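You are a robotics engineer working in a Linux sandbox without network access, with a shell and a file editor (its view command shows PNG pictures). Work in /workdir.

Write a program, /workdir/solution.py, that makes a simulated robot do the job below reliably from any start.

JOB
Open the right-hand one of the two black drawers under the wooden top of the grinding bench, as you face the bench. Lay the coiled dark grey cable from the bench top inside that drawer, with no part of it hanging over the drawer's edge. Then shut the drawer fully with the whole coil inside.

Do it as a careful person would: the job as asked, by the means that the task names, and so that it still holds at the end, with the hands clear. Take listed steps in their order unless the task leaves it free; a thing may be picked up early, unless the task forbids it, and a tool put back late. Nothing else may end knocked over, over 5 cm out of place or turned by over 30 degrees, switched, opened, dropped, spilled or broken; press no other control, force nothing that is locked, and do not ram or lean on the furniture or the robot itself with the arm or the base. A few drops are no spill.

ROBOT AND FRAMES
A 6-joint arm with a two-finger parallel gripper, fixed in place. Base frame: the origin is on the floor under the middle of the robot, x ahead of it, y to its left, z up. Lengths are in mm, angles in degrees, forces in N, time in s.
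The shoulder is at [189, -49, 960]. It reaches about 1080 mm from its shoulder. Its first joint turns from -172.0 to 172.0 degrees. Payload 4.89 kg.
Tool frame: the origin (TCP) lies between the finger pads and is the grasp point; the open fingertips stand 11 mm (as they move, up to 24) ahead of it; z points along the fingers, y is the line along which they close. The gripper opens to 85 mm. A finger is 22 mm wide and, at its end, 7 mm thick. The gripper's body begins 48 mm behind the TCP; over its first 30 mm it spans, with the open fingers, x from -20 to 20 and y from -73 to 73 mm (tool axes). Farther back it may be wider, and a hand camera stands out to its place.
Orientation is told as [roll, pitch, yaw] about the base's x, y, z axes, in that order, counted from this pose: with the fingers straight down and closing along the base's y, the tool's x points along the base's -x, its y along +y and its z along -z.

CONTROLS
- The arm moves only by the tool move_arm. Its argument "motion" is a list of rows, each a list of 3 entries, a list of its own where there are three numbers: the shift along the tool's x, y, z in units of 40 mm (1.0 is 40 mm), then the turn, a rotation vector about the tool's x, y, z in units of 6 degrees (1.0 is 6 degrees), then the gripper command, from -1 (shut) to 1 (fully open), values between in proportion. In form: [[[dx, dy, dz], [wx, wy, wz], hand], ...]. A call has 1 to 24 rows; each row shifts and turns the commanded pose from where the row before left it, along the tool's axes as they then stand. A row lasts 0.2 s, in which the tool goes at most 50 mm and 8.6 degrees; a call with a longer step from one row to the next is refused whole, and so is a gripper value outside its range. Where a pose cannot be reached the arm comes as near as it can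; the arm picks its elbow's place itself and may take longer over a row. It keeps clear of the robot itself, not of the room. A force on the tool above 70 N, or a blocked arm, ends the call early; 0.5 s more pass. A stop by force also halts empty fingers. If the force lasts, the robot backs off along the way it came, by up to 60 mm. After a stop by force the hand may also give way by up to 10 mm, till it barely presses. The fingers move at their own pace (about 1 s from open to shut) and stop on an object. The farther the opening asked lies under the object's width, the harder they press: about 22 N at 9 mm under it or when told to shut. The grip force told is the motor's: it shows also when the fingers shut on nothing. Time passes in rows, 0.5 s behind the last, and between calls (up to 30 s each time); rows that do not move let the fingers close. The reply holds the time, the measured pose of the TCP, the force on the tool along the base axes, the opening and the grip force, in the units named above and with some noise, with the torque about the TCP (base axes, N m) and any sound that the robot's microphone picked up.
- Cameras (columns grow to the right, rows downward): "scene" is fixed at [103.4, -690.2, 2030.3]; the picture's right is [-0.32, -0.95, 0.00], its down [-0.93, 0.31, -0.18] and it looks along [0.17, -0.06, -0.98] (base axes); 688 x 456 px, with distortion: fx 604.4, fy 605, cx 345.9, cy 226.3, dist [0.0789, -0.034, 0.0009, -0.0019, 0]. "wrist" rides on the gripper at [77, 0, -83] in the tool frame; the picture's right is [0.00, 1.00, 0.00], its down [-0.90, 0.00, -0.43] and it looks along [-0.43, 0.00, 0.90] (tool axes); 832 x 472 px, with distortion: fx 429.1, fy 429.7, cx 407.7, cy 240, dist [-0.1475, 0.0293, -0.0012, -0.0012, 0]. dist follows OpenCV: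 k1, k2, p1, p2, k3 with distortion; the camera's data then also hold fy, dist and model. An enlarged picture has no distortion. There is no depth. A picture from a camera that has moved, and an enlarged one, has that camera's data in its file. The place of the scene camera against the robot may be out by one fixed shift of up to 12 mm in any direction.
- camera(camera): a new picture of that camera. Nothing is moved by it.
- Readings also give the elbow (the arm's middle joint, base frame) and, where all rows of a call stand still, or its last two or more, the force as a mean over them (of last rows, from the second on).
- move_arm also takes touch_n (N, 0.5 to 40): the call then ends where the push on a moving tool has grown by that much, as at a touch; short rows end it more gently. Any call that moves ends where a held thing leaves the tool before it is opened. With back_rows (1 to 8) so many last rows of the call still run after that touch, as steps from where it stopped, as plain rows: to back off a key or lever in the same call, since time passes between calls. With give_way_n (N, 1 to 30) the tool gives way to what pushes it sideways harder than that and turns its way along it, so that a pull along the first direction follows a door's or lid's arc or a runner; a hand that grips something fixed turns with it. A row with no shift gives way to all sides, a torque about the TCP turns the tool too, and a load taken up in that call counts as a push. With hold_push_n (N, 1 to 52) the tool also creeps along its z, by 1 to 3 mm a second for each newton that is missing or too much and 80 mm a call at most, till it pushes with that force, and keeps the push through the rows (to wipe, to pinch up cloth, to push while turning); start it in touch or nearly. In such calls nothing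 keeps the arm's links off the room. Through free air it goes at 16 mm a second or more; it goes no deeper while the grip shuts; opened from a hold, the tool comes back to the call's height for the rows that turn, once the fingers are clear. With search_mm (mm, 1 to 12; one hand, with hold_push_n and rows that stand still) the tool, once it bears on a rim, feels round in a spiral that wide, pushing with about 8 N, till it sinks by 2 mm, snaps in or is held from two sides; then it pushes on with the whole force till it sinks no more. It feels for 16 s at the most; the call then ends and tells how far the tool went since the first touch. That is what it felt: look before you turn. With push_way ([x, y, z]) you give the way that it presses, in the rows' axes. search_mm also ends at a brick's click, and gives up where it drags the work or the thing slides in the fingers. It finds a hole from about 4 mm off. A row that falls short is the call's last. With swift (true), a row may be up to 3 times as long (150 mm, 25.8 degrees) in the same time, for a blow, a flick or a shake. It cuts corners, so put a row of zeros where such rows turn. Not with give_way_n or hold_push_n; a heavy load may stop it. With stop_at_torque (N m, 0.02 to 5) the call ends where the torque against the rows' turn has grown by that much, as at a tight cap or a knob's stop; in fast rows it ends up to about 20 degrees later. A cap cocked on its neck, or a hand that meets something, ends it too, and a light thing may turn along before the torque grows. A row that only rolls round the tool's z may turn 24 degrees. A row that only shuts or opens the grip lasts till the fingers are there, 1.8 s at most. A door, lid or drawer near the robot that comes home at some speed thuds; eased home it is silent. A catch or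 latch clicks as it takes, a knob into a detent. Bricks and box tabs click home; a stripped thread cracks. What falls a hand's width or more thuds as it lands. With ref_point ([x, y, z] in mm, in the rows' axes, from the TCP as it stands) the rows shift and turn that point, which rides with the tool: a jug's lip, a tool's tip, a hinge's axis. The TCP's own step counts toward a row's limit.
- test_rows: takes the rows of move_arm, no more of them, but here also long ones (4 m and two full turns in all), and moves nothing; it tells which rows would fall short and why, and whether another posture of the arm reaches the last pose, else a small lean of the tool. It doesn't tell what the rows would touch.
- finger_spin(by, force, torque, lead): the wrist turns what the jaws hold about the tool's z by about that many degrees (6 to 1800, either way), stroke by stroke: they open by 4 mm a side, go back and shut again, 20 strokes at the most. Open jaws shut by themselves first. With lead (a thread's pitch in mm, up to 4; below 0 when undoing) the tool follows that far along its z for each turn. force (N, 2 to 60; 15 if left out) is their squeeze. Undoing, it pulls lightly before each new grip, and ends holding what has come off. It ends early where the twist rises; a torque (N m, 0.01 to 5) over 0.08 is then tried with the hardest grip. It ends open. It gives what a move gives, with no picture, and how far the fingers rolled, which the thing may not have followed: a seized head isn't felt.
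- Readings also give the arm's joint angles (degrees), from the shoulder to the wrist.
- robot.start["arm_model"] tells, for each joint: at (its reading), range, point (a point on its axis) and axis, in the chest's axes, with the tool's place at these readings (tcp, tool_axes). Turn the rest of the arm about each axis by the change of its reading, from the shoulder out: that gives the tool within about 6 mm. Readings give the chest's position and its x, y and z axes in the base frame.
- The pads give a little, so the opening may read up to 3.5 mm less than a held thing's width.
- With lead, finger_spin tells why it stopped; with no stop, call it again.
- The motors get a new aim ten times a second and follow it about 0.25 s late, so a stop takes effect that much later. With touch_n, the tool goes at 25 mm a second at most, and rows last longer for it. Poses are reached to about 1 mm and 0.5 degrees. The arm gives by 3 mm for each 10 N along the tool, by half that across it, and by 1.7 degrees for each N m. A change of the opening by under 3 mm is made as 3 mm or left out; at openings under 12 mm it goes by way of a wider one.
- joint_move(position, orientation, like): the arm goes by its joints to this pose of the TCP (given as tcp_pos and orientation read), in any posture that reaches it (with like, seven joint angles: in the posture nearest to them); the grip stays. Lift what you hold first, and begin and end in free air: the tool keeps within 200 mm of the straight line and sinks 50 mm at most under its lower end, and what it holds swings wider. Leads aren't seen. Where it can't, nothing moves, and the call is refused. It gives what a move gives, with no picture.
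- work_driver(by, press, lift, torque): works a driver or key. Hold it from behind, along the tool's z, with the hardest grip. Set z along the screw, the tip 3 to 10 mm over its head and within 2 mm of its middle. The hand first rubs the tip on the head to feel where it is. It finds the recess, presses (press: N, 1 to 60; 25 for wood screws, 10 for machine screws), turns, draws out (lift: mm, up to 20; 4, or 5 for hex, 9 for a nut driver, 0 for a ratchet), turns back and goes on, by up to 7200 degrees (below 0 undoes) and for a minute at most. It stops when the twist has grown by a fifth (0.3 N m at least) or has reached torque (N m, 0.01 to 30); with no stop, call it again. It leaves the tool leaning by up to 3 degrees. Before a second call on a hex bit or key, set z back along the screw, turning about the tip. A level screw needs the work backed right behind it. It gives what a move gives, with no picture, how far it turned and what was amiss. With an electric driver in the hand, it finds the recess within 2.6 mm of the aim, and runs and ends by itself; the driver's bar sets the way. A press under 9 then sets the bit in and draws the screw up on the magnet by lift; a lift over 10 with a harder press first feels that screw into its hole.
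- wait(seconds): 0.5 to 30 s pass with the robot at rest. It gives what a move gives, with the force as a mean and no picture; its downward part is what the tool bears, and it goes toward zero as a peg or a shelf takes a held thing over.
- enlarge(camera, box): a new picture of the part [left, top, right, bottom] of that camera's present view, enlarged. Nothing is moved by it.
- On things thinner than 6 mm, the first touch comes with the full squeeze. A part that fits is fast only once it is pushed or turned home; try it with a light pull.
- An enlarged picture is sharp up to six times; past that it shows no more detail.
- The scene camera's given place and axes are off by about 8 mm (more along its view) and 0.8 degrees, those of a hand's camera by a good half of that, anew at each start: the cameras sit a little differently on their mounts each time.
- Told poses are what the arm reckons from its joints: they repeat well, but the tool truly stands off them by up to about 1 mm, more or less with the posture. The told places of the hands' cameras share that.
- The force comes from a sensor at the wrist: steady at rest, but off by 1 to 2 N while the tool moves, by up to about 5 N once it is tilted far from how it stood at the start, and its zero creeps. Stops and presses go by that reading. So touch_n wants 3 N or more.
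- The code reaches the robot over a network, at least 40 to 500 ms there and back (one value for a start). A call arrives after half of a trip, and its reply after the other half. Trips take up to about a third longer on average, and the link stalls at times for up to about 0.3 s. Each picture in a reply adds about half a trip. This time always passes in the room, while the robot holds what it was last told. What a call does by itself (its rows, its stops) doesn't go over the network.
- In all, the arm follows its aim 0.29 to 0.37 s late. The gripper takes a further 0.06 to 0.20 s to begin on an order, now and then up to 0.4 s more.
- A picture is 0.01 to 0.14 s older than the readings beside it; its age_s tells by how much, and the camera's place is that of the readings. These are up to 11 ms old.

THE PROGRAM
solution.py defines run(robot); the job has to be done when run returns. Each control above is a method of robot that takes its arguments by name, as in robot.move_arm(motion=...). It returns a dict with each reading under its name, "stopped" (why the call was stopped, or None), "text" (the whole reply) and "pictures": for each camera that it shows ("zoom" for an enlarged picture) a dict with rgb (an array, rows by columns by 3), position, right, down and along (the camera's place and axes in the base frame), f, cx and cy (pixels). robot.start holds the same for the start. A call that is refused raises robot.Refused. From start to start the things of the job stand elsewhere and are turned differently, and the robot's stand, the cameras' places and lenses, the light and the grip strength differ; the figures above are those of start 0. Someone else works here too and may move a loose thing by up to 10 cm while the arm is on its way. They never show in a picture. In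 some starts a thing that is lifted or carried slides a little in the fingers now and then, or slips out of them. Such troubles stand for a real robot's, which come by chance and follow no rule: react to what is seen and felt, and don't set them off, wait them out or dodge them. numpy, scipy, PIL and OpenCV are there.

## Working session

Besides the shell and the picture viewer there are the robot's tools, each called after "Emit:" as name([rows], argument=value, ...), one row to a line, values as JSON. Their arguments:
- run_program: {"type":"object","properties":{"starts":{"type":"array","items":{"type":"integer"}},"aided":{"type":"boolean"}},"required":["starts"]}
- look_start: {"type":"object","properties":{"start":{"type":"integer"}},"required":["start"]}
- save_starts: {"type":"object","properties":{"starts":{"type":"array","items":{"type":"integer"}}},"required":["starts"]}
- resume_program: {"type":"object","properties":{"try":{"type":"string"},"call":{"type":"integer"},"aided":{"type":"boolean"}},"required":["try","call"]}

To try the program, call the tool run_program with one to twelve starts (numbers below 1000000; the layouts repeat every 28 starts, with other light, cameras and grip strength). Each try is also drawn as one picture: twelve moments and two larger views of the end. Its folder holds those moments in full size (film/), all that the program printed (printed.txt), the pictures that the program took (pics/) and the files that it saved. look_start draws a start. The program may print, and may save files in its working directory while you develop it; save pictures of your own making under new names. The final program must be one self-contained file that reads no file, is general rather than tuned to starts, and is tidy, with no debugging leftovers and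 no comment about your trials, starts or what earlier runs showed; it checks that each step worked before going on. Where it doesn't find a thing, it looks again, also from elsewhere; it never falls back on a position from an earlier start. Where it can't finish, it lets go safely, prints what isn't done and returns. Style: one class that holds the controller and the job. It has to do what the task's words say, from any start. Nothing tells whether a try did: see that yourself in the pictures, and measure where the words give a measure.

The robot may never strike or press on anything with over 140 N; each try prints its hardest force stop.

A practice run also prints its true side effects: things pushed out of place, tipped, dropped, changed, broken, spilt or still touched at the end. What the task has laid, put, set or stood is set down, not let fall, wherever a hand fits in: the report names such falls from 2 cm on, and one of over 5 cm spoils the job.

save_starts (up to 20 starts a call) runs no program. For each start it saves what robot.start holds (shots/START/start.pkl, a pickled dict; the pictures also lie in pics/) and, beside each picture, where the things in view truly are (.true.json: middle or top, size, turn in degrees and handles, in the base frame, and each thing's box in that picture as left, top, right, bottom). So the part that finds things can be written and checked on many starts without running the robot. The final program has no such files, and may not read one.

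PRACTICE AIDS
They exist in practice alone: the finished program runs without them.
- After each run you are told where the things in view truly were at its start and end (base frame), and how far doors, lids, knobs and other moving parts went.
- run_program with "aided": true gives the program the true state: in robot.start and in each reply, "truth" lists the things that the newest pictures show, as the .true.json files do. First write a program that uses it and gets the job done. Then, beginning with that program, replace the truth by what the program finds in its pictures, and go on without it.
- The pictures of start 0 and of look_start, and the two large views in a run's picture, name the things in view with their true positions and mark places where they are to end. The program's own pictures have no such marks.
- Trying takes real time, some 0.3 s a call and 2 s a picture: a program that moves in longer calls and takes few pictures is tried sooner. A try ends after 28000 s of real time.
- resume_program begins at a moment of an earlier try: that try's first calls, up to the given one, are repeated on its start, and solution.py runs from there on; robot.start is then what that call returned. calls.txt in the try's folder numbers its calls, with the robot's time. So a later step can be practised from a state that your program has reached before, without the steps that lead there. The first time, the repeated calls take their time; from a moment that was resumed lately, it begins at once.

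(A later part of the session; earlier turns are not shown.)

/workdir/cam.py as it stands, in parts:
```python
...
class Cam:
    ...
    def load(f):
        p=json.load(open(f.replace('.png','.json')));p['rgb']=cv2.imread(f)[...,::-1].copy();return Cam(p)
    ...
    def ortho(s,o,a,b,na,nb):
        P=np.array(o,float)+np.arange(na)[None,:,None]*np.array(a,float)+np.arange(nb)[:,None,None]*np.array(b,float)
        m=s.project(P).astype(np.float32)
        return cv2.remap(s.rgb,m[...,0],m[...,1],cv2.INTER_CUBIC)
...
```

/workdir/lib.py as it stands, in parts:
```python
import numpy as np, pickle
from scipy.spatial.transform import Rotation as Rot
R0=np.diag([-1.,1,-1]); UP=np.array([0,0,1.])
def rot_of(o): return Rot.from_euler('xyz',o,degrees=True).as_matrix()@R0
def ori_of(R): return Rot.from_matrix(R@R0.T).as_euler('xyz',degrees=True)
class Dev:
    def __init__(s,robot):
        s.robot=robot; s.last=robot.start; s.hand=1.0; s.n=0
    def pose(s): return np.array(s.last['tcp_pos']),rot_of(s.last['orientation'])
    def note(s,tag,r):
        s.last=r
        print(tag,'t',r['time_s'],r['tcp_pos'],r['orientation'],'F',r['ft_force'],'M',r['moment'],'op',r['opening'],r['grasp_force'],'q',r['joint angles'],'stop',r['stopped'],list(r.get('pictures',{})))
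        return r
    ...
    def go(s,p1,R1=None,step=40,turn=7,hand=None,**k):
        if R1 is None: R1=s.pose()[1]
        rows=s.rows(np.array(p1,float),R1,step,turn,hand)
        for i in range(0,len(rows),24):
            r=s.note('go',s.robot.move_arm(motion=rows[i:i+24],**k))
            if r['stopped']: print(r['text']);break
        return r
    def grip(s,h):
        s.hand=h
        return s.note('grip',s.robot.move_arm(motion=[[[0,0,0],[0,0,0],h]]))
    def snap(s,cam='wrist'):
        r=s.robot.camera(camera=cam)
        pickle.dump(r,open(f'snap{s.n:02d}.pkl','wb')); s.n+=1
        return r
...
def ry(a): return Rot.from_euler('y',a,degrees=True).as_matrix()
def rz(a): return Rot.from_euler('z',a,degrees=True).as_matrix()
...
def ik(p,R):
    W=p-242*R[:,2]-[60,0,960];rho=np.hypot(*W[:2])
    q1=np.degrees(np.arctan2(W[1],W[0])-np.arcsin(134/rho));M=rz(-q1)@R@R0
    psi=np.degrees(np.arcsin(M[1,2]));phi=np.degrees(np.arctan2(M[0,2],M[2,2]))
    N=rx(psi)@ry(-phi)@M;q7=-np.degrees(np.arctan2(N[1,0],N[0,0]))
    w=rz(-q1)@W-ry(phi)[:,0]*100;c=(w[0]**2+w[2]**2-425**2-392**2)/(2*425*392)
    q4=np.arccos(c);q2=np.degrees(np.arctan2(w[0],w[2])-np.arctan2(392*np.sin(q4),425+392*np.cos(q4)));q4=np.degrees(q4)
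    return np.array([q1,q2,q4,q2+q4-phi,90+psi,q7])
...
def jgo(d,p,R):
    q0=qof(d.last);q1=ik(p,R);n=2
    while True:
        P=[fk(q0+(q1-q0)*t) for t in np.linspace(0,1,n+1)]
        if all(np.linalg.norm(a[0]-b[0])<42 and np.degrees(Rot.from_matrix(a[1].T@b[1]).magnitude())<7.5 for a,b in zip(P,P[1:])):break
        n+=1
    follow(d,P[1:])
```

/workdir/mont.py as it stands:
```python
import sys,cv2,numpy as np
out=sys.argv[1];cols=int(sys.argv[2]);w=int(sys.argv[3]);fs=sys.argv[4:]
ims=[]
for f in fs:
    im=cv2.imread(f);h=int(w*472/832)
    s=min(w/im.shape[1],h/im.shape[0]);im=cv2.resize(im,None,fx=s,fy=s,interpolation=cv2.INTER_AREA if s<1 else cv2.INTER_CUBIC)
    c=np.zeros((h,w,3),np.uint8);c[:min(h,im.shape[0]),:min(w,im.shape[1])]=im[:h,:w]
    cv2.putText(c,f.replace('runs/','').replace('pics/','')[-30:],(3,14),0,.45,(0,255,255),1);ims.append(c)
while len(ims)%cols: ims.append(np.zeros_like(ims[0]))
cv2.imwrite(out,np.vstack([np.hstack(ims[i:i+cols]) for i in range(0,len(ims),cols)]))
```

View /workdir/viz/a.png

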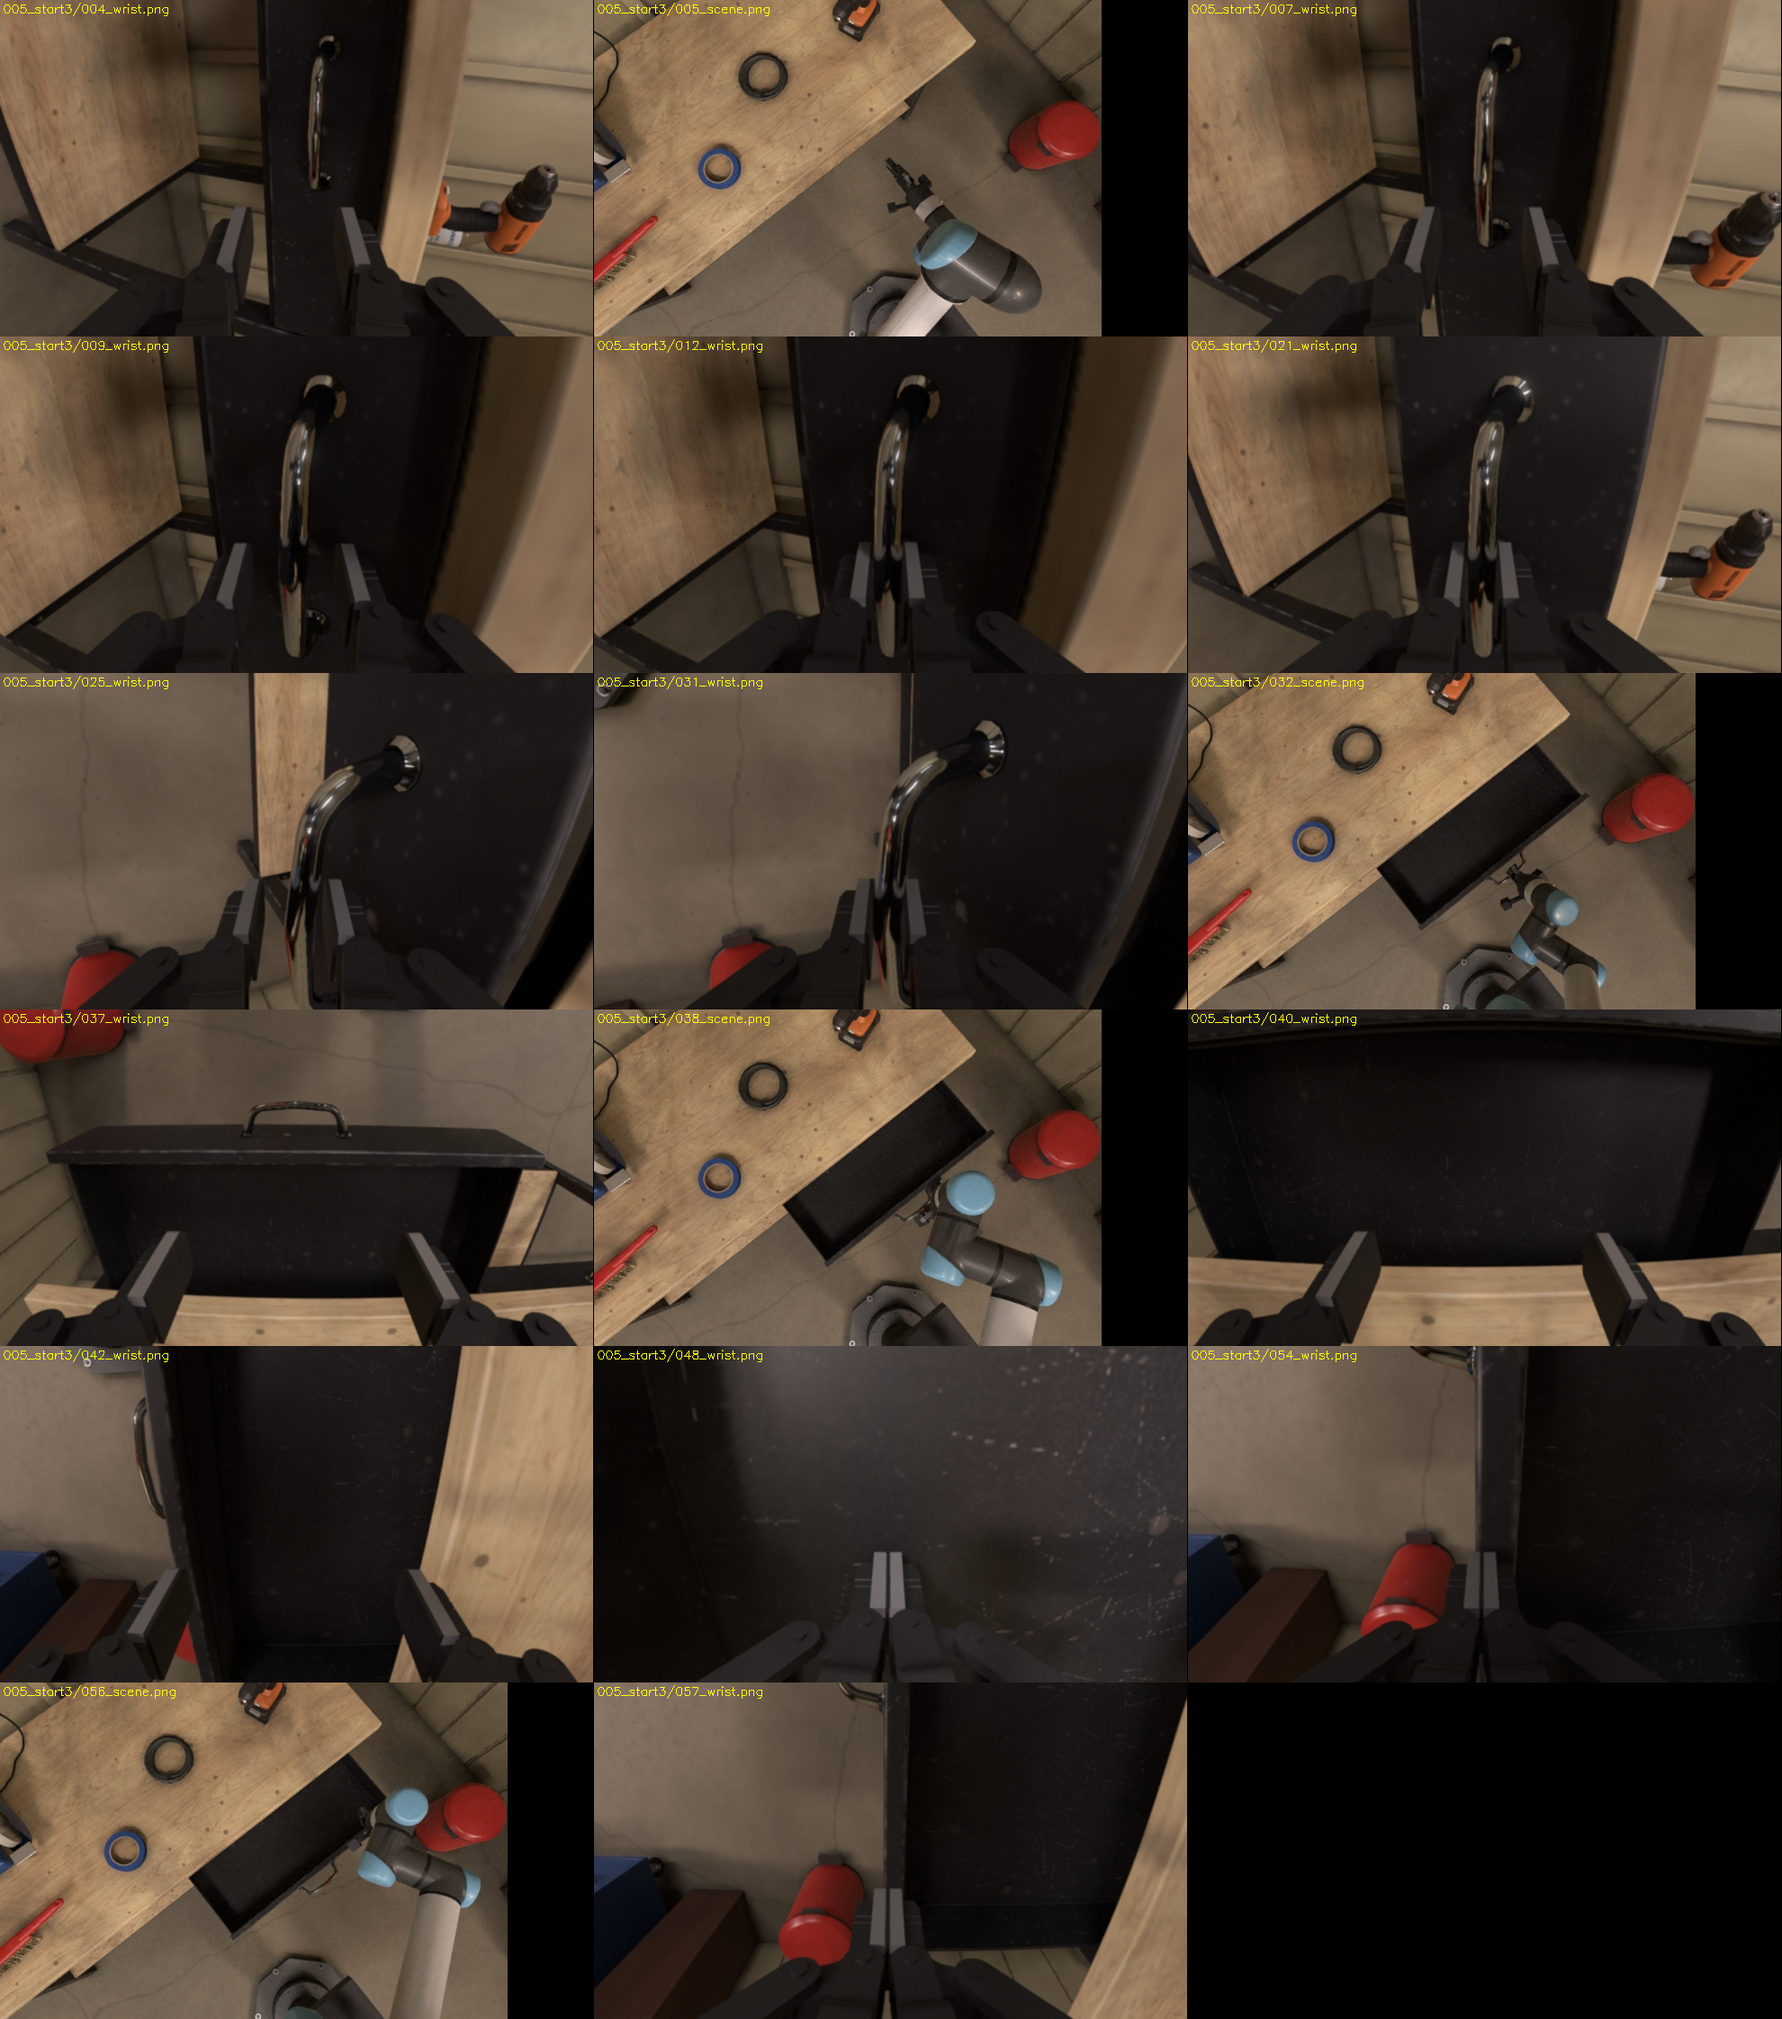

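```bash
cd /workdir; python3 - <<'E'
s=open('lib.py').read()
s=s.replace("s.robot=robot; s.last=robot.start; s.hand=1.0; s.n=0","s.robot=robot; s.last=robot.start; s.hand=1.0; s.n=0; s.sync()\n    def sync(s): s.cmd=(np.array(s.last['tcp_pos']),rot_of(s.last['orientation']))")
s=s.replace("def pose(s): return np.array(s.last['tcp_pos']),rot_of(s.last['orientation'])","def pose(s): return s.cmd")
s=s.replace("if r['stopped']: print(r['text']);break\n        return r","if r['stopped']: s.sync();return r\n        s.cmd=(np.array(p1,float),R1)\n        return r")
s=s.replace("print(r['text']);break\ndef jgo","print(r['text']);d.sync();return\n    d.cmd=poses[-1]\ndef jgo")
open('lib.py','w').write(s)
E
cat lib.py > solution.py; cat >> solution.py <<'E'
def run(robot):
    d=Dev(robot)
    h=np.array([706,-329,798.]);out=np.array([-1.,0,0]);rt=np.cross(UP,out);c=np.array([992,-186,911.])
    hand=lambda w: w/42.5-1
    def tr(): print([(t['centre'],t['yaw'],t['tilt']) for t in d.snap()['truth'] if 'lead' in t['name']])
    d.hand=hand(50)
    d.go(d.pose()[0]+UP*100)
    u=rz(-35)@out
    y=-u;z=-UP;R=np.c_[np.cross(y,z),y,z]
    g=c+u*57
    jgo(d,g+UP*90,R);tr()
    d.go(g+UP*35);tr()
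    d.go(g+UP*13,step=4,touch_n=6);tr()
    d.grip(-1);tr()
    d.go(g+UP*70,step=15);tr();d.note('wait',robot.wait(seconds=1));d.snap('scene')
    r=robot.enlarge(camera='scene',box=[150,40,330,200])
    u=rz(-20)@(-rt)
    y=-u;z=-UP;R=np.c_[np.cross(y,z),y,z]
    c2=h+out*112+UP*(911+70-798)
    jgo(d,c2+u*57,R);tr()
    c2[2]=800
    d.go(c2+u*57,step=10,touch_n=6);tr()
    c2[2]=755
    d.go(c2+u*57,step=3,touch_n=4);tr()
    d.grip(hand(50));tr()
    d.go(d.pose()[0]+UP*120,step=20);tr()
    d.hand=1
    d.go(d.pose()[0]+UP*120,step=20);tr()
    y=-rt;R=np.c_[np.cross(y,z),y,z]
    jgo(d,h+out*130+UP*180,R);tr();d.snap('scene')
    d.hand=hand(30)
    jgo(d,h+out*200+UP*300,rz(30)@ry(-80)@R0);r=d.snap('scene')
    P=r['pictures']['scene'];q=np.array([P['right'],P['down'],P['along']])@(np.array(d.last['tcp_pos'])-d.pose()[1][:,2]*70-P['position']);x,y=P['f']*q[:2]/q[2]+[P['cx'],P['cy']]
    robot.enlarge(camera='scene',box=[int(x-120),int(y-90),int(x+120),int(y+90)])
    d.go(d.pose()[0],d.pose()[1]@rz(90))
    robot.enlarge(camera='scene',box=[int(x-120),int(y-90),int(x+120),int(y+90)])
E
```

```text
(no output)
```

Emit:
resume_program(try="005_start3", call=45, aided=true)

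```text
start 3: the simulator could not run this start; take another
```

```bash
cd /workdir; ls runs runs/006* ; tail -8 runs/005_start3/calls.txt; cat runs/006*/printed.txt | head
```

```text
runs:
002_start1
004_start3
005_start3
006_start3

runs/006_start3:
pics
printed.txt
solution.py
41 54.8 s move_arm
42 56.5 s move_arm
43 57.6 s move_arm
44 59.0 s move_arm
45 59.0 s camera
46 60.4 s move_arm
47 60.4 s camera
48 60.5 s camera
go t 60.4 [468.2, -479.3, 982.2] [0.3, -0.4, -89.8] F [-0.2, 0.4, -0.4] M [-0.05, -0.05, 0.02] op 50.0 0.1 q [-61.9, 20.0, 0.0, 90.3, 110.8, 90.0, 27.9] stop None []
solution.py:54: RuntimeWarning: invalid value encountered in arccos
  q4=np.arccos(c);q2=np.degrees(np.arctan2(w[0],w[2])-np.arctan2(392*np.sin(q4),425+392*np.cos(q4)));q4=np.degrees(q4)
```

```bash
cd /workdir; python3 - <<'E'
s=open('lib.py').read()
s=s.replace("import numpy as np, pickle","import numpy as np, pickle, threading, os\n_t=threading.Timer(600,lambda:os._exit(3));_t.daemon=True;_t.start()")
s=s.replace("q1=ik(p,R);n=2\n    while True:","q1=ik(p,R);assert np.isfinite(q1).all()\n    for n in range(2,80):").replace("        n+=1\n","")
open('lib.py','w').write(s)
s=open('solution.py').read()
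s=open('lib.py').read()+s[s.index('def run(robot)'):]
s=s.replace("u=rz(-35)@out","u=rz(-15)@out").replace("jgo(d,g+UP*90,R)","jgo(d,g+UP*70,R)").replace("d.go(g+UP*70,step=15)","d.go(g+UP*55,step=15)").replace("(911+70-798)","(911+55-798)")
s=s.replace("rz(30)@ry(-80)@R0","rz(-10)@ry(-70)@R0").replace("h+out*200+UP*300","h+out*100+UP*300")
open('solution.py','w').write(s)
E
cat > dry.py <<'E'
import solution as S, numpy as np, pickle
class M:
    def __init__(s):
        s.start=pickle.load(open('shots/3/start.pkl','rb'));s.p=np.array([467.6,-479.2,881.9]);s.R=S.rot_of([0,0,-90]);s.start.update(s.rep())
    def rep(s):
        q=S.ik(s.p,s.R);assert np.isfinite(q).all(),s.p
        return {**s.start,'tcp_pos':s.p.round(1).tolist(),'orientation':S.ori_of(s.R).round(1).tolist(),'joint angles':np.insert(q,2,0).round().tolist(),'truth':[]}
    def move_arm(s,motion,**k):
        for a,b,c in motion: s.p=s.p+s.R@a*40;s.R=s.R@S.Rot.from_rotvec(np.array(b)*6,degrees=True).as_matrix()
        return s.rep()
    def camera(s,**k): return s.rep()
    enlarge=wait=camera
import os;os.chdir('/workdir');m=M();os.chdir('/tmp');S.run(m)
E
timeout 60 python3 dry.py | grep -v '^\[\]' | cut -d' ' -f1,4-9,21-30
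```

```text
go [467.6, -479.2, 981.9] [0.0, 0.0, -90.0] q [-62.0, 20.0, 0.0, 90.0, 110.0, 90.0, 28.0] stop None/workdir/solution.py:55: RuntimeWarning: invalid value encountered in arccos
  q4=np.arccos(c);q2=np.degrees(np.arctan2(w[0],w[2])-np.arctan2(392*np.sin(q4),425+392*np.cos(q4)));q4=np.degrees(q4)
Traceback (most recent call last):
  File "/workdir/dry.py", line 13, in <module>
    import os;os.chdir('/workdir');m=M();os.chdir('/tmp');S.run(m)
                                                          ~~~~~^^^
  File "/workdir/solution.py", line 82, in run
    jgo(d,g+UP*70,R);tr()
    ~~~^^^^^^^^^^^^^
  File "/workdir/solution.py", line 67, in jgo
    q0=qof(d.last);q1=ik(p,R);assert np.isfinite(q1).all()
                                     ~~~~~~~~~~~~~~~~~~~^^
AssertionError
```

```bash
cd /workdir; python3 - <<'E'
s=open('solution.py').read()
s=s.replace("""    u=rz(-15)@out
    y=-u;z=-UP;R=np.c_[np.cross(y,z),y,z]
    g=c+u*57""","""    u=rz(-55)@out
    y=-u;z=-UP;R=np.c_[np.cross(y,z),y,z]@ry(25)
    g=c+u*57""")
s=s.replace("""    u=rz(-20)@(-rt)
    y=-u;z=-UP;R=np.c_[np.cross(y,z),y,z]""","""    u=rz(-25)@out
    y=-u;z=-UP;R=np.c_[np.cross(y,z),y,z]@ry(25)""").replace("c2=h+out*112","c2=h+out*95").replace("c2[2]=755","c2[2]=750")
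s=s.replace("d.go(g+UP*13,step=4,touch_n=6)","d.go(g+UP*16,step=4,touch_n=6)")
open('solution.py','w').write(s)
E
timeout 60 python3 dry.py | grep -v '^\[\]' | cut -d' ' -f1,4-9,21-30
```

```text
go [467.6, -479.2, 981.9] [0.0, 0.0, -90.0] q [-62.0, 20.0, 0.0, 90.0, 110.0, 90.0, 28.0] stop None
follow [959.3, -139.3, 981.0] [0.0, 25.0, -145.0] q [-23.0, 53.0, 0.0, 42.0, 109.0, 69.0, 125.0] stop None
go [959.3, -139.3, 946.0] [0.0, 25.0, -145.0] q [-23.0, 54.0, 0.0, 46.0, 114.0, 69.0, 125.0] stop None
go [959.3, -139.3, 927.0] [0.0, 25.0, -145.0] q [-23.0, 55.0, 0.0, 47.0, 116.0, 69.0, 125.0] stop None
grip [959.3, -139.3, 927.0] [0.0, 25.0, -145.0] q [-23.0, 55.0, 0.0, 47.0, 116.0, 69.0, 125.0] stop None
go [959.3, -139.3, 966.0] [0.0, 25.0, -145.0] q [-23.0, 54.0, 0.0, 44.0, 111.0, 69.0, 125.0] stop None
wait [959.3, -139.3, 966.0] [0.0, 25.0, -145.0] q [-23.0, 54.0, 0.0, 44.0, 111.0, 69.0, 125.0] stop None
follow [559.3, -304.9, 966.0] [0.0, 25.0, -115.0] q [-54.0, 18.0, 0.0, 95.0, 101.0, 68.0, 59.0] stop None
go [559.3, -304.9, 800.0] [0.0, 25.0, -115.0] q [-54.0, 31.0, 0.0, 105.0, 123.0, 68.0, 59.0] stop None
go [559.3, -304.9, 750.0] [0.0, 25.0, -115.0] q [-54.0, 37.0, 0.0, 106.0, 130.0, 68.0, 59.0] stop None
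grip [559.3, -304.9, 750.0] [0.0, 25.0, -115.0] q [-54.0, 37.0, 0.0, 106.0, 130.0, 68.0, 59.0] stop None
go [559.3, -304.9, 870.0] [0.0, 25.0, -115.0] q [-54.0, 25.0, 0.0, 102.0, 114.0, 68.0, 59.0] stop None
go [559.3, -304.9, 990.0] [0.0, 25.0, -115.0] q [-54.0, 17.0, 0.0, 93.0, 97.0, 68.0, 59.0] stop None
follow [576.0, -329.0, 978.0] [-0.0, 0.0, -0.0] q [-45.0, 18.0, 0.0, 93.0, 112.0, 90.0, -45.0] stop None
follow [606.0, -329.0, 1098.0] [0.0, -70.0, -10.0] q [-60.0, 12.0, 0.0, 124.0, 196.0, 44.0, -22.0] stop None
go [606.0, -329.0, 1098.0] [70.0, -0.0, -100.0] q [-60.0, 12.0, 0.0, 124.0, 196.0, 44.0, 68.0] stop None
```

```bash
cd /workdir; sed -i 's/u=rz(-25)@out/u=rz(-60)@out/; s/c2=h+out\*95/c2=h+out*100/' solution.py; timeout 60 python3 dry.py | grep -v '^\[\]' | cut -d' ' -f1,4-9,21-30 | sed -n 8,10p
```

```text
follow [577.5, -279.6, 966.0] [0.0, 25.0, -150.0] q [-52.0, 12.0, 0.0, 109.0, 124.0, 65.0, 99.0] stop None
go [577.5, -279.6, 800.0] [0.0, 25.0, -150.0] q [-52.0, 28.0, 0.0, 117.0, 149.0, 65.0, 99.0] stop None
go [577.5, -279.6, 750.0] [0.0, 25.0, -150.0] q [-52.0, 35.0, 0.0, 117.0, 156.0, 65.0, 99.0] stop None
```

Emit:
resume_program(try="005_start3", call=45, aided=true)

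```text
start 3: the program ran to its end; ended at 102 s after 34 calls; force stops 0; side effects: none; picture: runs/007_start3/film.png
truly, at the start (base frame, mm): right grinding bench drawer middle [888.0, -329.0, 778.0], slid to 0.0 (shut 0.0, open 415.0); coiled grey lead middle [992.0, -191.0, 911.0], turned 143.0 degrees
truly, at the end (base frame, mm): right grinding bench drawer middle [607.0, -329.0, 778.0], slid to 281.2 (shut 0.0, open 415.0); coiled grey lead middle [605.0, -323.0, 758.0], turned 142.0 degrees; right grinding bench drawer inside top [708.0, -329.0, 747.0], turned -90.0 degrees; cordless drill middle [952.0, -504.0, 1011.0], turned 110.0 degrees
truly, parts that move: right grinding bench drawer slides from 0 (shut) to 415 (open) mm: 0 at the start, 0 to 281.2 on the way, 281.2 at the end
69.1 [959.3, -139.5, 929.5] [0.3, 25.3, -145.1] F [0.4, -1.5, 1.5] M [0.05, 0.06, -0.02] op 21.9 36.1 q [-22.8, 54.7, 0.0, 47.4, 116.5, 69.0, 125.0] stop None []
[([991.0, -185.0, 911.0], 146.0, 0)]
go t 70.5 [959.3, -139.5, 966.9] [-0.3, 25.1, -145.0] F [-1.1, 0.2, -3.5] M [0.16, -0.04, -0.05] op 21.6 35.9 q [-22.9, 53.7, 0.0, 43.4, 111.0, 68.7, 124.7] stop None []
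[([991.0, -184.0, 945.0], 147.0, 3)]
wait t 72.2 [959.4, -139.3, 967.0] [-0.3, 25.2, -145.0] F [-0.7, 0.1, -3.3] M [0.16, 0.02, -0.03] op 21.6 35.8 q [-22.9, 53.7, 0.0, 43.5, 111.0, 68.7, 124.7] stop None []
follow t 75.3 [577.2, -278.7, 966.1] [0.2, 25.1, -149.6] F [-0.5, -0.5, -2.9] M [0.24, 0.05, 0.01] op 21.6 35.9 q [-52.0, 11.6, 0.0, 108.7, 124.0, 65.2, 98.5] stop None []
[([606.0, -325.0, 939.0], 143.0, 8)]
go t 82.8 [577.6, -278.8, 801.1] [0.3, 25.2, -150.0] F [-0.6, 0.0, -2.4] M [0.09, 0.02, -0.03] op 21.6 35.1 q [-52.0, 28.0, 0.0, 117.3, 149.4, 65.1, 99.0] stop None []
[([606.0, -325.0, 769.0], 143.0, 12)]
go t 84.0 [578.3, -279.2, 800.3] [0.4, 25.2, -150.0] F [-0.7, 0.3, -1.6] M [0.01, 0.03, -0.03] op 21.6 36.0 q [-51.9, 28.2, 0.0, 117.2, 149.5, 65.1, 99.1] stop stopped in row 3: the force on the tool changed by as much as was asked; the commanded pose now lies on the row's line, as far along as the tool got []
[([607.0, -326.0, 769.0], 143.0, 11)]
grip t 85.6 [578.3, -279.2, 800.3] [0.3, 25.2, -150.0] F [-0.6, 0.2, 0.6] M [-0.05, -0.06, -0.03] op 50.0 0.1 q [-51.9, 28.2, 0.0, 117.2, 149.5, 65.1, 99.1] stop None []
[([605.0, -323.0, 758.0], 142.0, 0)]
go t 87.6 [578.1, -279.1, 920.3] [0.4, 25.2, -150.0] F [-0.3, -0.2, 0.3] M [0.03, -0.02, -0.01] op 50.0 0.0 q [-51.9, 15.3, 0.0, 112.1, 131.6, 65.1, 99.1] stop None []
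[([605.0, -323.0, 758.0], 142.0, 0)]
go t 89.6 [578.5, -279.6, 1040.6] [-0.1, 25.0, -150.2] F [-0.7, 0.3, 0.3] M [-0.04, -0.09, -0.04] op 84.8 0.1 q [-51.9, 7.5, 0.0, 101.6, 112.8, 65.3, 99.2] stop None []
[([605.0, -323.0, 758.0], 142.0, 0)]
follow t 94.6 [576.6, -329.7, 978.4] [0.1, 0.1, 0.1] F [0.0, 0.6, 0.5] M [-0.05, -0.01, 0.03] op 84.8 0.0 q [-45.2, 18.3, 0.0, 93.1, 111.2, 90.0, -45.3] stop None []
[([605.0, -323.0, 758.0], 142.0, 0)]
follow t 98.0 [606.7, -330.0, 1097.8] [0.7, -69.6, -10.8] F [0.9, 0.9, 2.3] M [0.08, 0.36, -0.19] op 29.9 0.1 q [-59.9, 12.1, 0.0, 123.5, 195.6, 44.2, -22.2] stop None []
go t 101.5 [606.5, -330.2, 1098.2] [69.6, 0.2, -99.7] F [0.8, 1.1, 1.6] M [0.04, 0.27, -0.24] op 29.9 0.0 q [-60.1, 12.1, 0.0, 123.4, 195.2, 43.8, 67.4] stop None []
```

```bash
cd /workdir; head -8 runs/007_start3/printed.txt | cut -c1-250; ls runs/007_start3/pics/*.png | wc -l; python3 mont.py viz/a.png 3 600 $(ls runs/007_start3/pics/*.png | tail -n 18)
```

```text
go t 60.4 [468.4, -479.6, 981.9] [0.3, -0.5, -89.8] F [-0.4, 0.5, -0.3] M [-0.08, -0.08, 0.01] op 50.0 0.1 q [-61.9, 20.0, 0.0, 90.3, 110.9, 90.0, 27.9] stop None []
follow t 64.7 [959.4, -138.7, 981.9] [0.1, 25.0, -144.9] F [-0.9, -0.9, 0.3] M [0.12, -0.12, 0.03] op 50.0 0.1 q [-22.8, 53.3, 0.0, 42.0, 109.4, 69.1, 124.7] stop None []
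[([992.0, -191.0, 911.0], 143.0, 0)]
go t 65.7 [959.5, -138.7, 947.2] [0.1, 25.2, -144.9] F [-0.8, -0.1, 0.2] M [0.01, -0.1, 0.0] op 50.0 0.0 q [-22.8, 54.2, 0.0, 45.6, 113.9, 68.9, 124.7] stop None []
[([992.0, -191.0, 911.0], 143.0, 0)]
go t 67.5 [959.3, -139.0, 928.2] [0.1, 25.2, -144.9] F [-0.9, 0.2, 0.7] M [-0.04, -0.07, -0.04] op 50.0 0.0 q [-22.8, 54.9, 0.0, 47.1, 116.1, 68.9, 124.7] stop None []
[([992.0, -191.0, 911.0], 143.0, 0)]
grip t 69.1 [959.3, -139.5, 929.5] [0.3, 25.3, -145.1] F [0.4, -1.5, 1.5] M [0.05, 0.06, -0.02] op 21.9 36.1 q [-22.8, 54.7, 0.0, 47.4, 116.5, 69.0, 125.0] stop None []
19
```

View /workdir/viz/a.png

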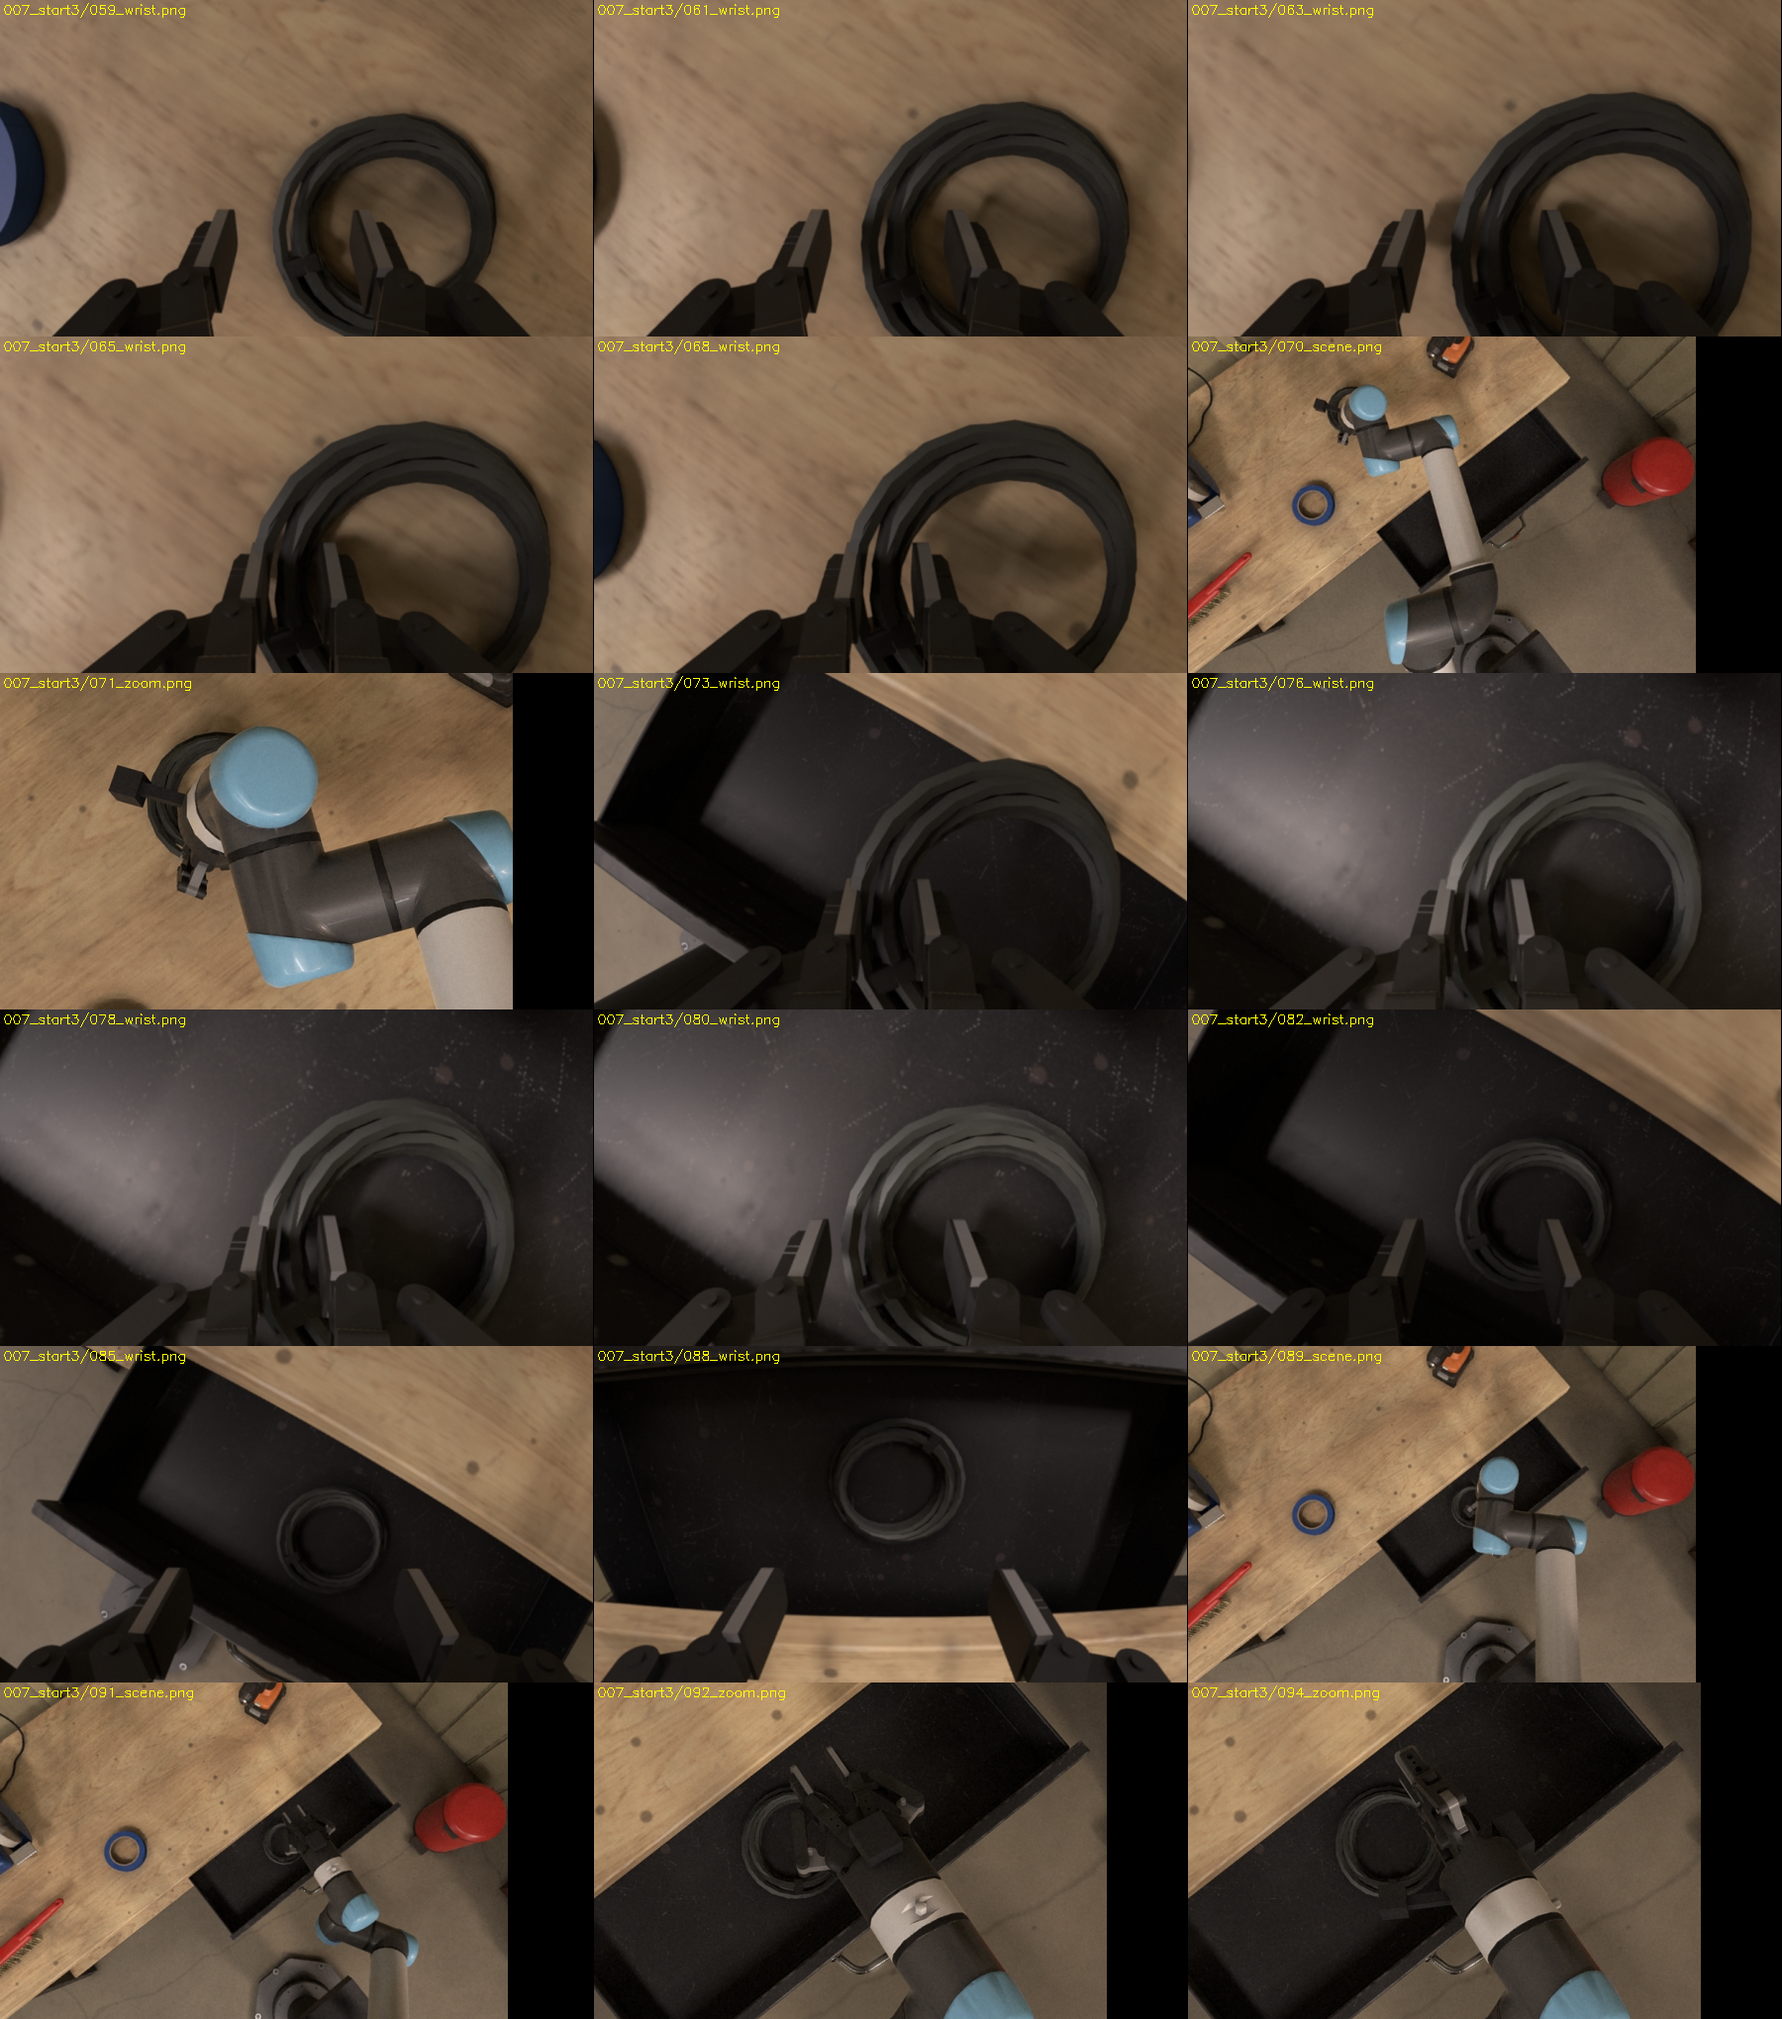

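Emit:
save_starts(starts=[40,41,42,43,44,45,46,47,48,49,50,51,52,53,54,55,56,57,58,59])

```text
shots/40: start.pkl, pics/000_scene.true.json, pics/000_wrist.true.json
shots/41: start.pkl, pics/000_scene.true.json, pics/000_wrist.true.json
shots/42: start.pkl, pics/000_scene.true.json, pics/000_wrist.true.json
shots/43: start.pkl, pics/000_scene.true.json, pics/000_wrist.true.json
shots/44: start.pkl, pics/000_scene.true.json, pics/000_wrist.true.json
shots/45: start.pkl, pics/000_scene.true.json, pics/000_wrist.true.json
shots/46: start.pkl, pics/000_scene.true.json, pics/000_wrist.true.json
shots/47: start.pkl, pics/000_scene.true.json, pics/000_wrist.true.json
shots/48: start.pkl, pics/000_scene.true.json, pics/000_wrist.true.json
shots/49: start.pkl, pics/000_scene.true.json, pics/000_wrist.true.json
shots/50: start.pkl, pics/000_scene.true.json, pics/000_wrist.true.json
shots/51: start.pkl, pics/000_scene.true.json, pics/000_wrist.true.json
shots/52: start.pkl, pics/000_scene.true.json, pics/000_wrist.true.json
shots/53: start.pkl, pics/000_scene.true.json, pics/000_wrist.true.json
shots/54: start.pkl, pics/000_scene.true.json, pics/000_wrist.true.json
shots/55: start.pkl, pics/000_scene.true.json, pics/000_wrist.true.json
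shots/56: start.pkl, pics/000_scene.true.json, pics/000_wrist.true.json
shots/57: start.pkl, pics/000_scene.true.json, pics/000_wrist.true.json
shots/58: start.pkl, pics/000_scene.true.json, pics/000_wrist.true.json
shots/59: start.pkl, pics/000_scene.true.json, pics/000_wrist.true.json
```

Emit:
save_starts(starts=[60,61,62,63,64,65,66,67,68,69,70,71,72,73,74,75,76,77,78,79])

```text
shots/60: start.pkl, pics/000_scene.true.json, pics/000_wrist.true.json
shots/61: start.pkl, pics/000_scene.true.json, pics/000_wrist.true.json
shots/62: start.pkl, pics/000_scene.true.json, pics/000_wrist.true.json
shots/63: start.pkl, pics/000_scene.true.json, pics/000_wrist.true.json
shots/64: start.pkl, pics/000_scene.true.json, pics/000_wrist.true.json
shots/65: start.pkl, pics/000_scene.true.json, pics/000_wrist.true.json
shots/66: start.pkl, pics/000_scene.true.json, pics/000_wrist.true.json
shots/67: start.pkl, pics/000_scene.true.json, pics/000_wrist.true.json
shots/68: start.pkl, pics/000_scene.true.json, pics/000_wrist.true.json
shots/69: start.pkl, pics/000_scene.true.json, pics/000_wrist.true.json
shots/70: start.pkl, pics/000_scene.true.json, pics/000_wrist.true.json
shots/71: start.pkl, pics/000_scene.true.json, pics/000_wrist.true.json
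shots/72: start.pkl, pics/000_scene.true.json, pics/000_wrist.true.json
shots/73: start.pkl, pics/000_scene.true.json, pics/000_wrist.true.json
shots/74: start.pkl, pics/000_scene.true.json, pics/000_wrist.true.json
shots/75: start.pkl, pics/000_scene.true.json, pics/000_wrist.true.json
shots/76: start.pkl, pics/000_scene.true.json, pics/000_wrist.true.json
shots/77: start.pkl, pics/000_scene.true.json, pics/000_wrist.true.json
shots/78: start.pkl, pics/000_scene.true.json, pics/000_wrist.true.json
shots/79: start.pkl, pics/000_scene.true.json, pics/000_wrist.true.json
```

Emit:
save_starts(starts=[80,81,82,83,84,85,86,87,88,89,90,91,92,93,94,95,96,97,98,99])

```text
shots/80: start.pkl, pics/000_scene.true.json, pics/000_wrist.true.json
shots/81: start.pkl, pics/000_scene.true.json, pics/000_wrist.true.json
shots/82: start.pkl, pics/000_scene.true.json, pics/000_wrist.true.json
shots/83: start.pkl, pics/000_scene.true.json, pics/000_wrist.true.json
shots/84: start.pkl, pics/000_scene.true.json, pics/000_wrist.true.json
shots/85: start.pkl, pics/000_scene.true.json, pics/000_wrist.true.json
shots/86: start.pkl, pics/000_scene.true.json, pics/000_wrist.true.json
shots/87: start.pkl, pics/000_scene.true.json, pics/000_wrist.true.json
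shots/88: start.pkl, pics/000_scene.true.json, pics/000_wrist.true.json
shots/89: start.pkl, pics/000_scene.true.json, pics/000_wrist.true.json
shots/90: start.pkl, pics/000_scene.true.json, pics/000_wrist.true.json
shots/91: start.pkl, pics/000_scene.true.json, pics/000_wrist.true.json
shots/92: start.pkl, pics/000_scene.true.json, pics/000_wrist.true.json
shots/93: start.pkl, pics/000_scene.true.json, pics/000_wrist.true.json
shots/94: start.pkl, pics/000_scene.true.json, pics/000_wrist.true.json
shots/95: start.pkl, pics/000_scene.true.json, pics/000_wrist.true.json
shots/96: start.pkl, pics/000_scene.true.json, pics/000_wrist.true.json
shots/97: start.pkl, pics/000_scene.true.json, pics/000_wrist.true.json
shots/98: start.pkl, pics/000_scene.true.json, pics/000_wrist.true.json
shots/99: start.pkl, pics/000_scene.true.json, pics/000_wrist.true.json
```

```bash
cd /workdir; cat >> cam.py <<'E'
def truth(s):
    t=json.load(open(f'shots/{s}/pics/000_scene.true.json'))['things']
    dr=[x for x in t if x['name']=='right grinding bench drawer'][0];co=[x for x in t if 'lead' in x['name']][0]
    out=np.array(dr['axis'],float);out/=np.linalg.norm(out)
    return np.array(dr['handles'][0]),np.cross([0,0,1],out),out,np.array(co['centre'])
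E
timeout 300 python3 - <<'E'
from cam import *
import warnings;warnings.simplefilter('ignore')
ims=[];fr=[];sh=[]
for s in range(100):
    h,rt,out,c=truth(s);C=Cam.load(f'shots/{s}/pics/000_scene.png')
    o=h-rt*1200-out*750;o[2]=900
    im=C.ortho(o,rt*2,out*2,950,450).astype(np.float32);im[im.sum(2)==0]=np.nan;ims.append(im.astype(np.float16))
    if (C.pos-h)@out>700:
        o=h-rt*1200-out*39;o[2]=950
        im=C.ortho(o,rt*2,[0,0,-2],950,475).astype(np.float32);im[im.sum(2)==0]=np.nan;fr.append(im)
a=np.vstack([np.nanmedian(np.array([i[k:k+50] for i in ims],np.float32),0) for k in range(0,450,50)]);b=np.nanmedian(fr,0);print(len(fr))
im=np.nan_to_num(np.vstack([a,b]));im=(255*(im/255.)**.7).astype(np.uint8);im=cv2.resize(im,None,fx=1.6,fy=1.6)
for x in range(-1200,701,100): cv2.line(im,(int((x+1200)*.8),0),(int((x+1200)*.8),1480),(0,160,0));cv2.putText(im,str(x),(int((x+1200)*.8)+2,12),0,.4,(255,255,0))
for y in range(-700,101,100): cv2.line(im,(0,int((y+750)*.8)),(1520,int((y+750)*.8)),(0,160,0));cv2.putText(im,str(y),(2,int((y+750)*.8)),0,.4,(255,255,0))
for z in range(0,901,100): cv2.line(im,(0,720+int((950-z)*.8)),(1520,720+int((950-z)*.8)),(0,160,0));cv2.putText(im,str(z),(2,720+int((950-z)*.8)),0,.4,(255,255,0))
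cv2.imwrite('viz/a.png',im[...,::-1])
E
```

```text
7
```

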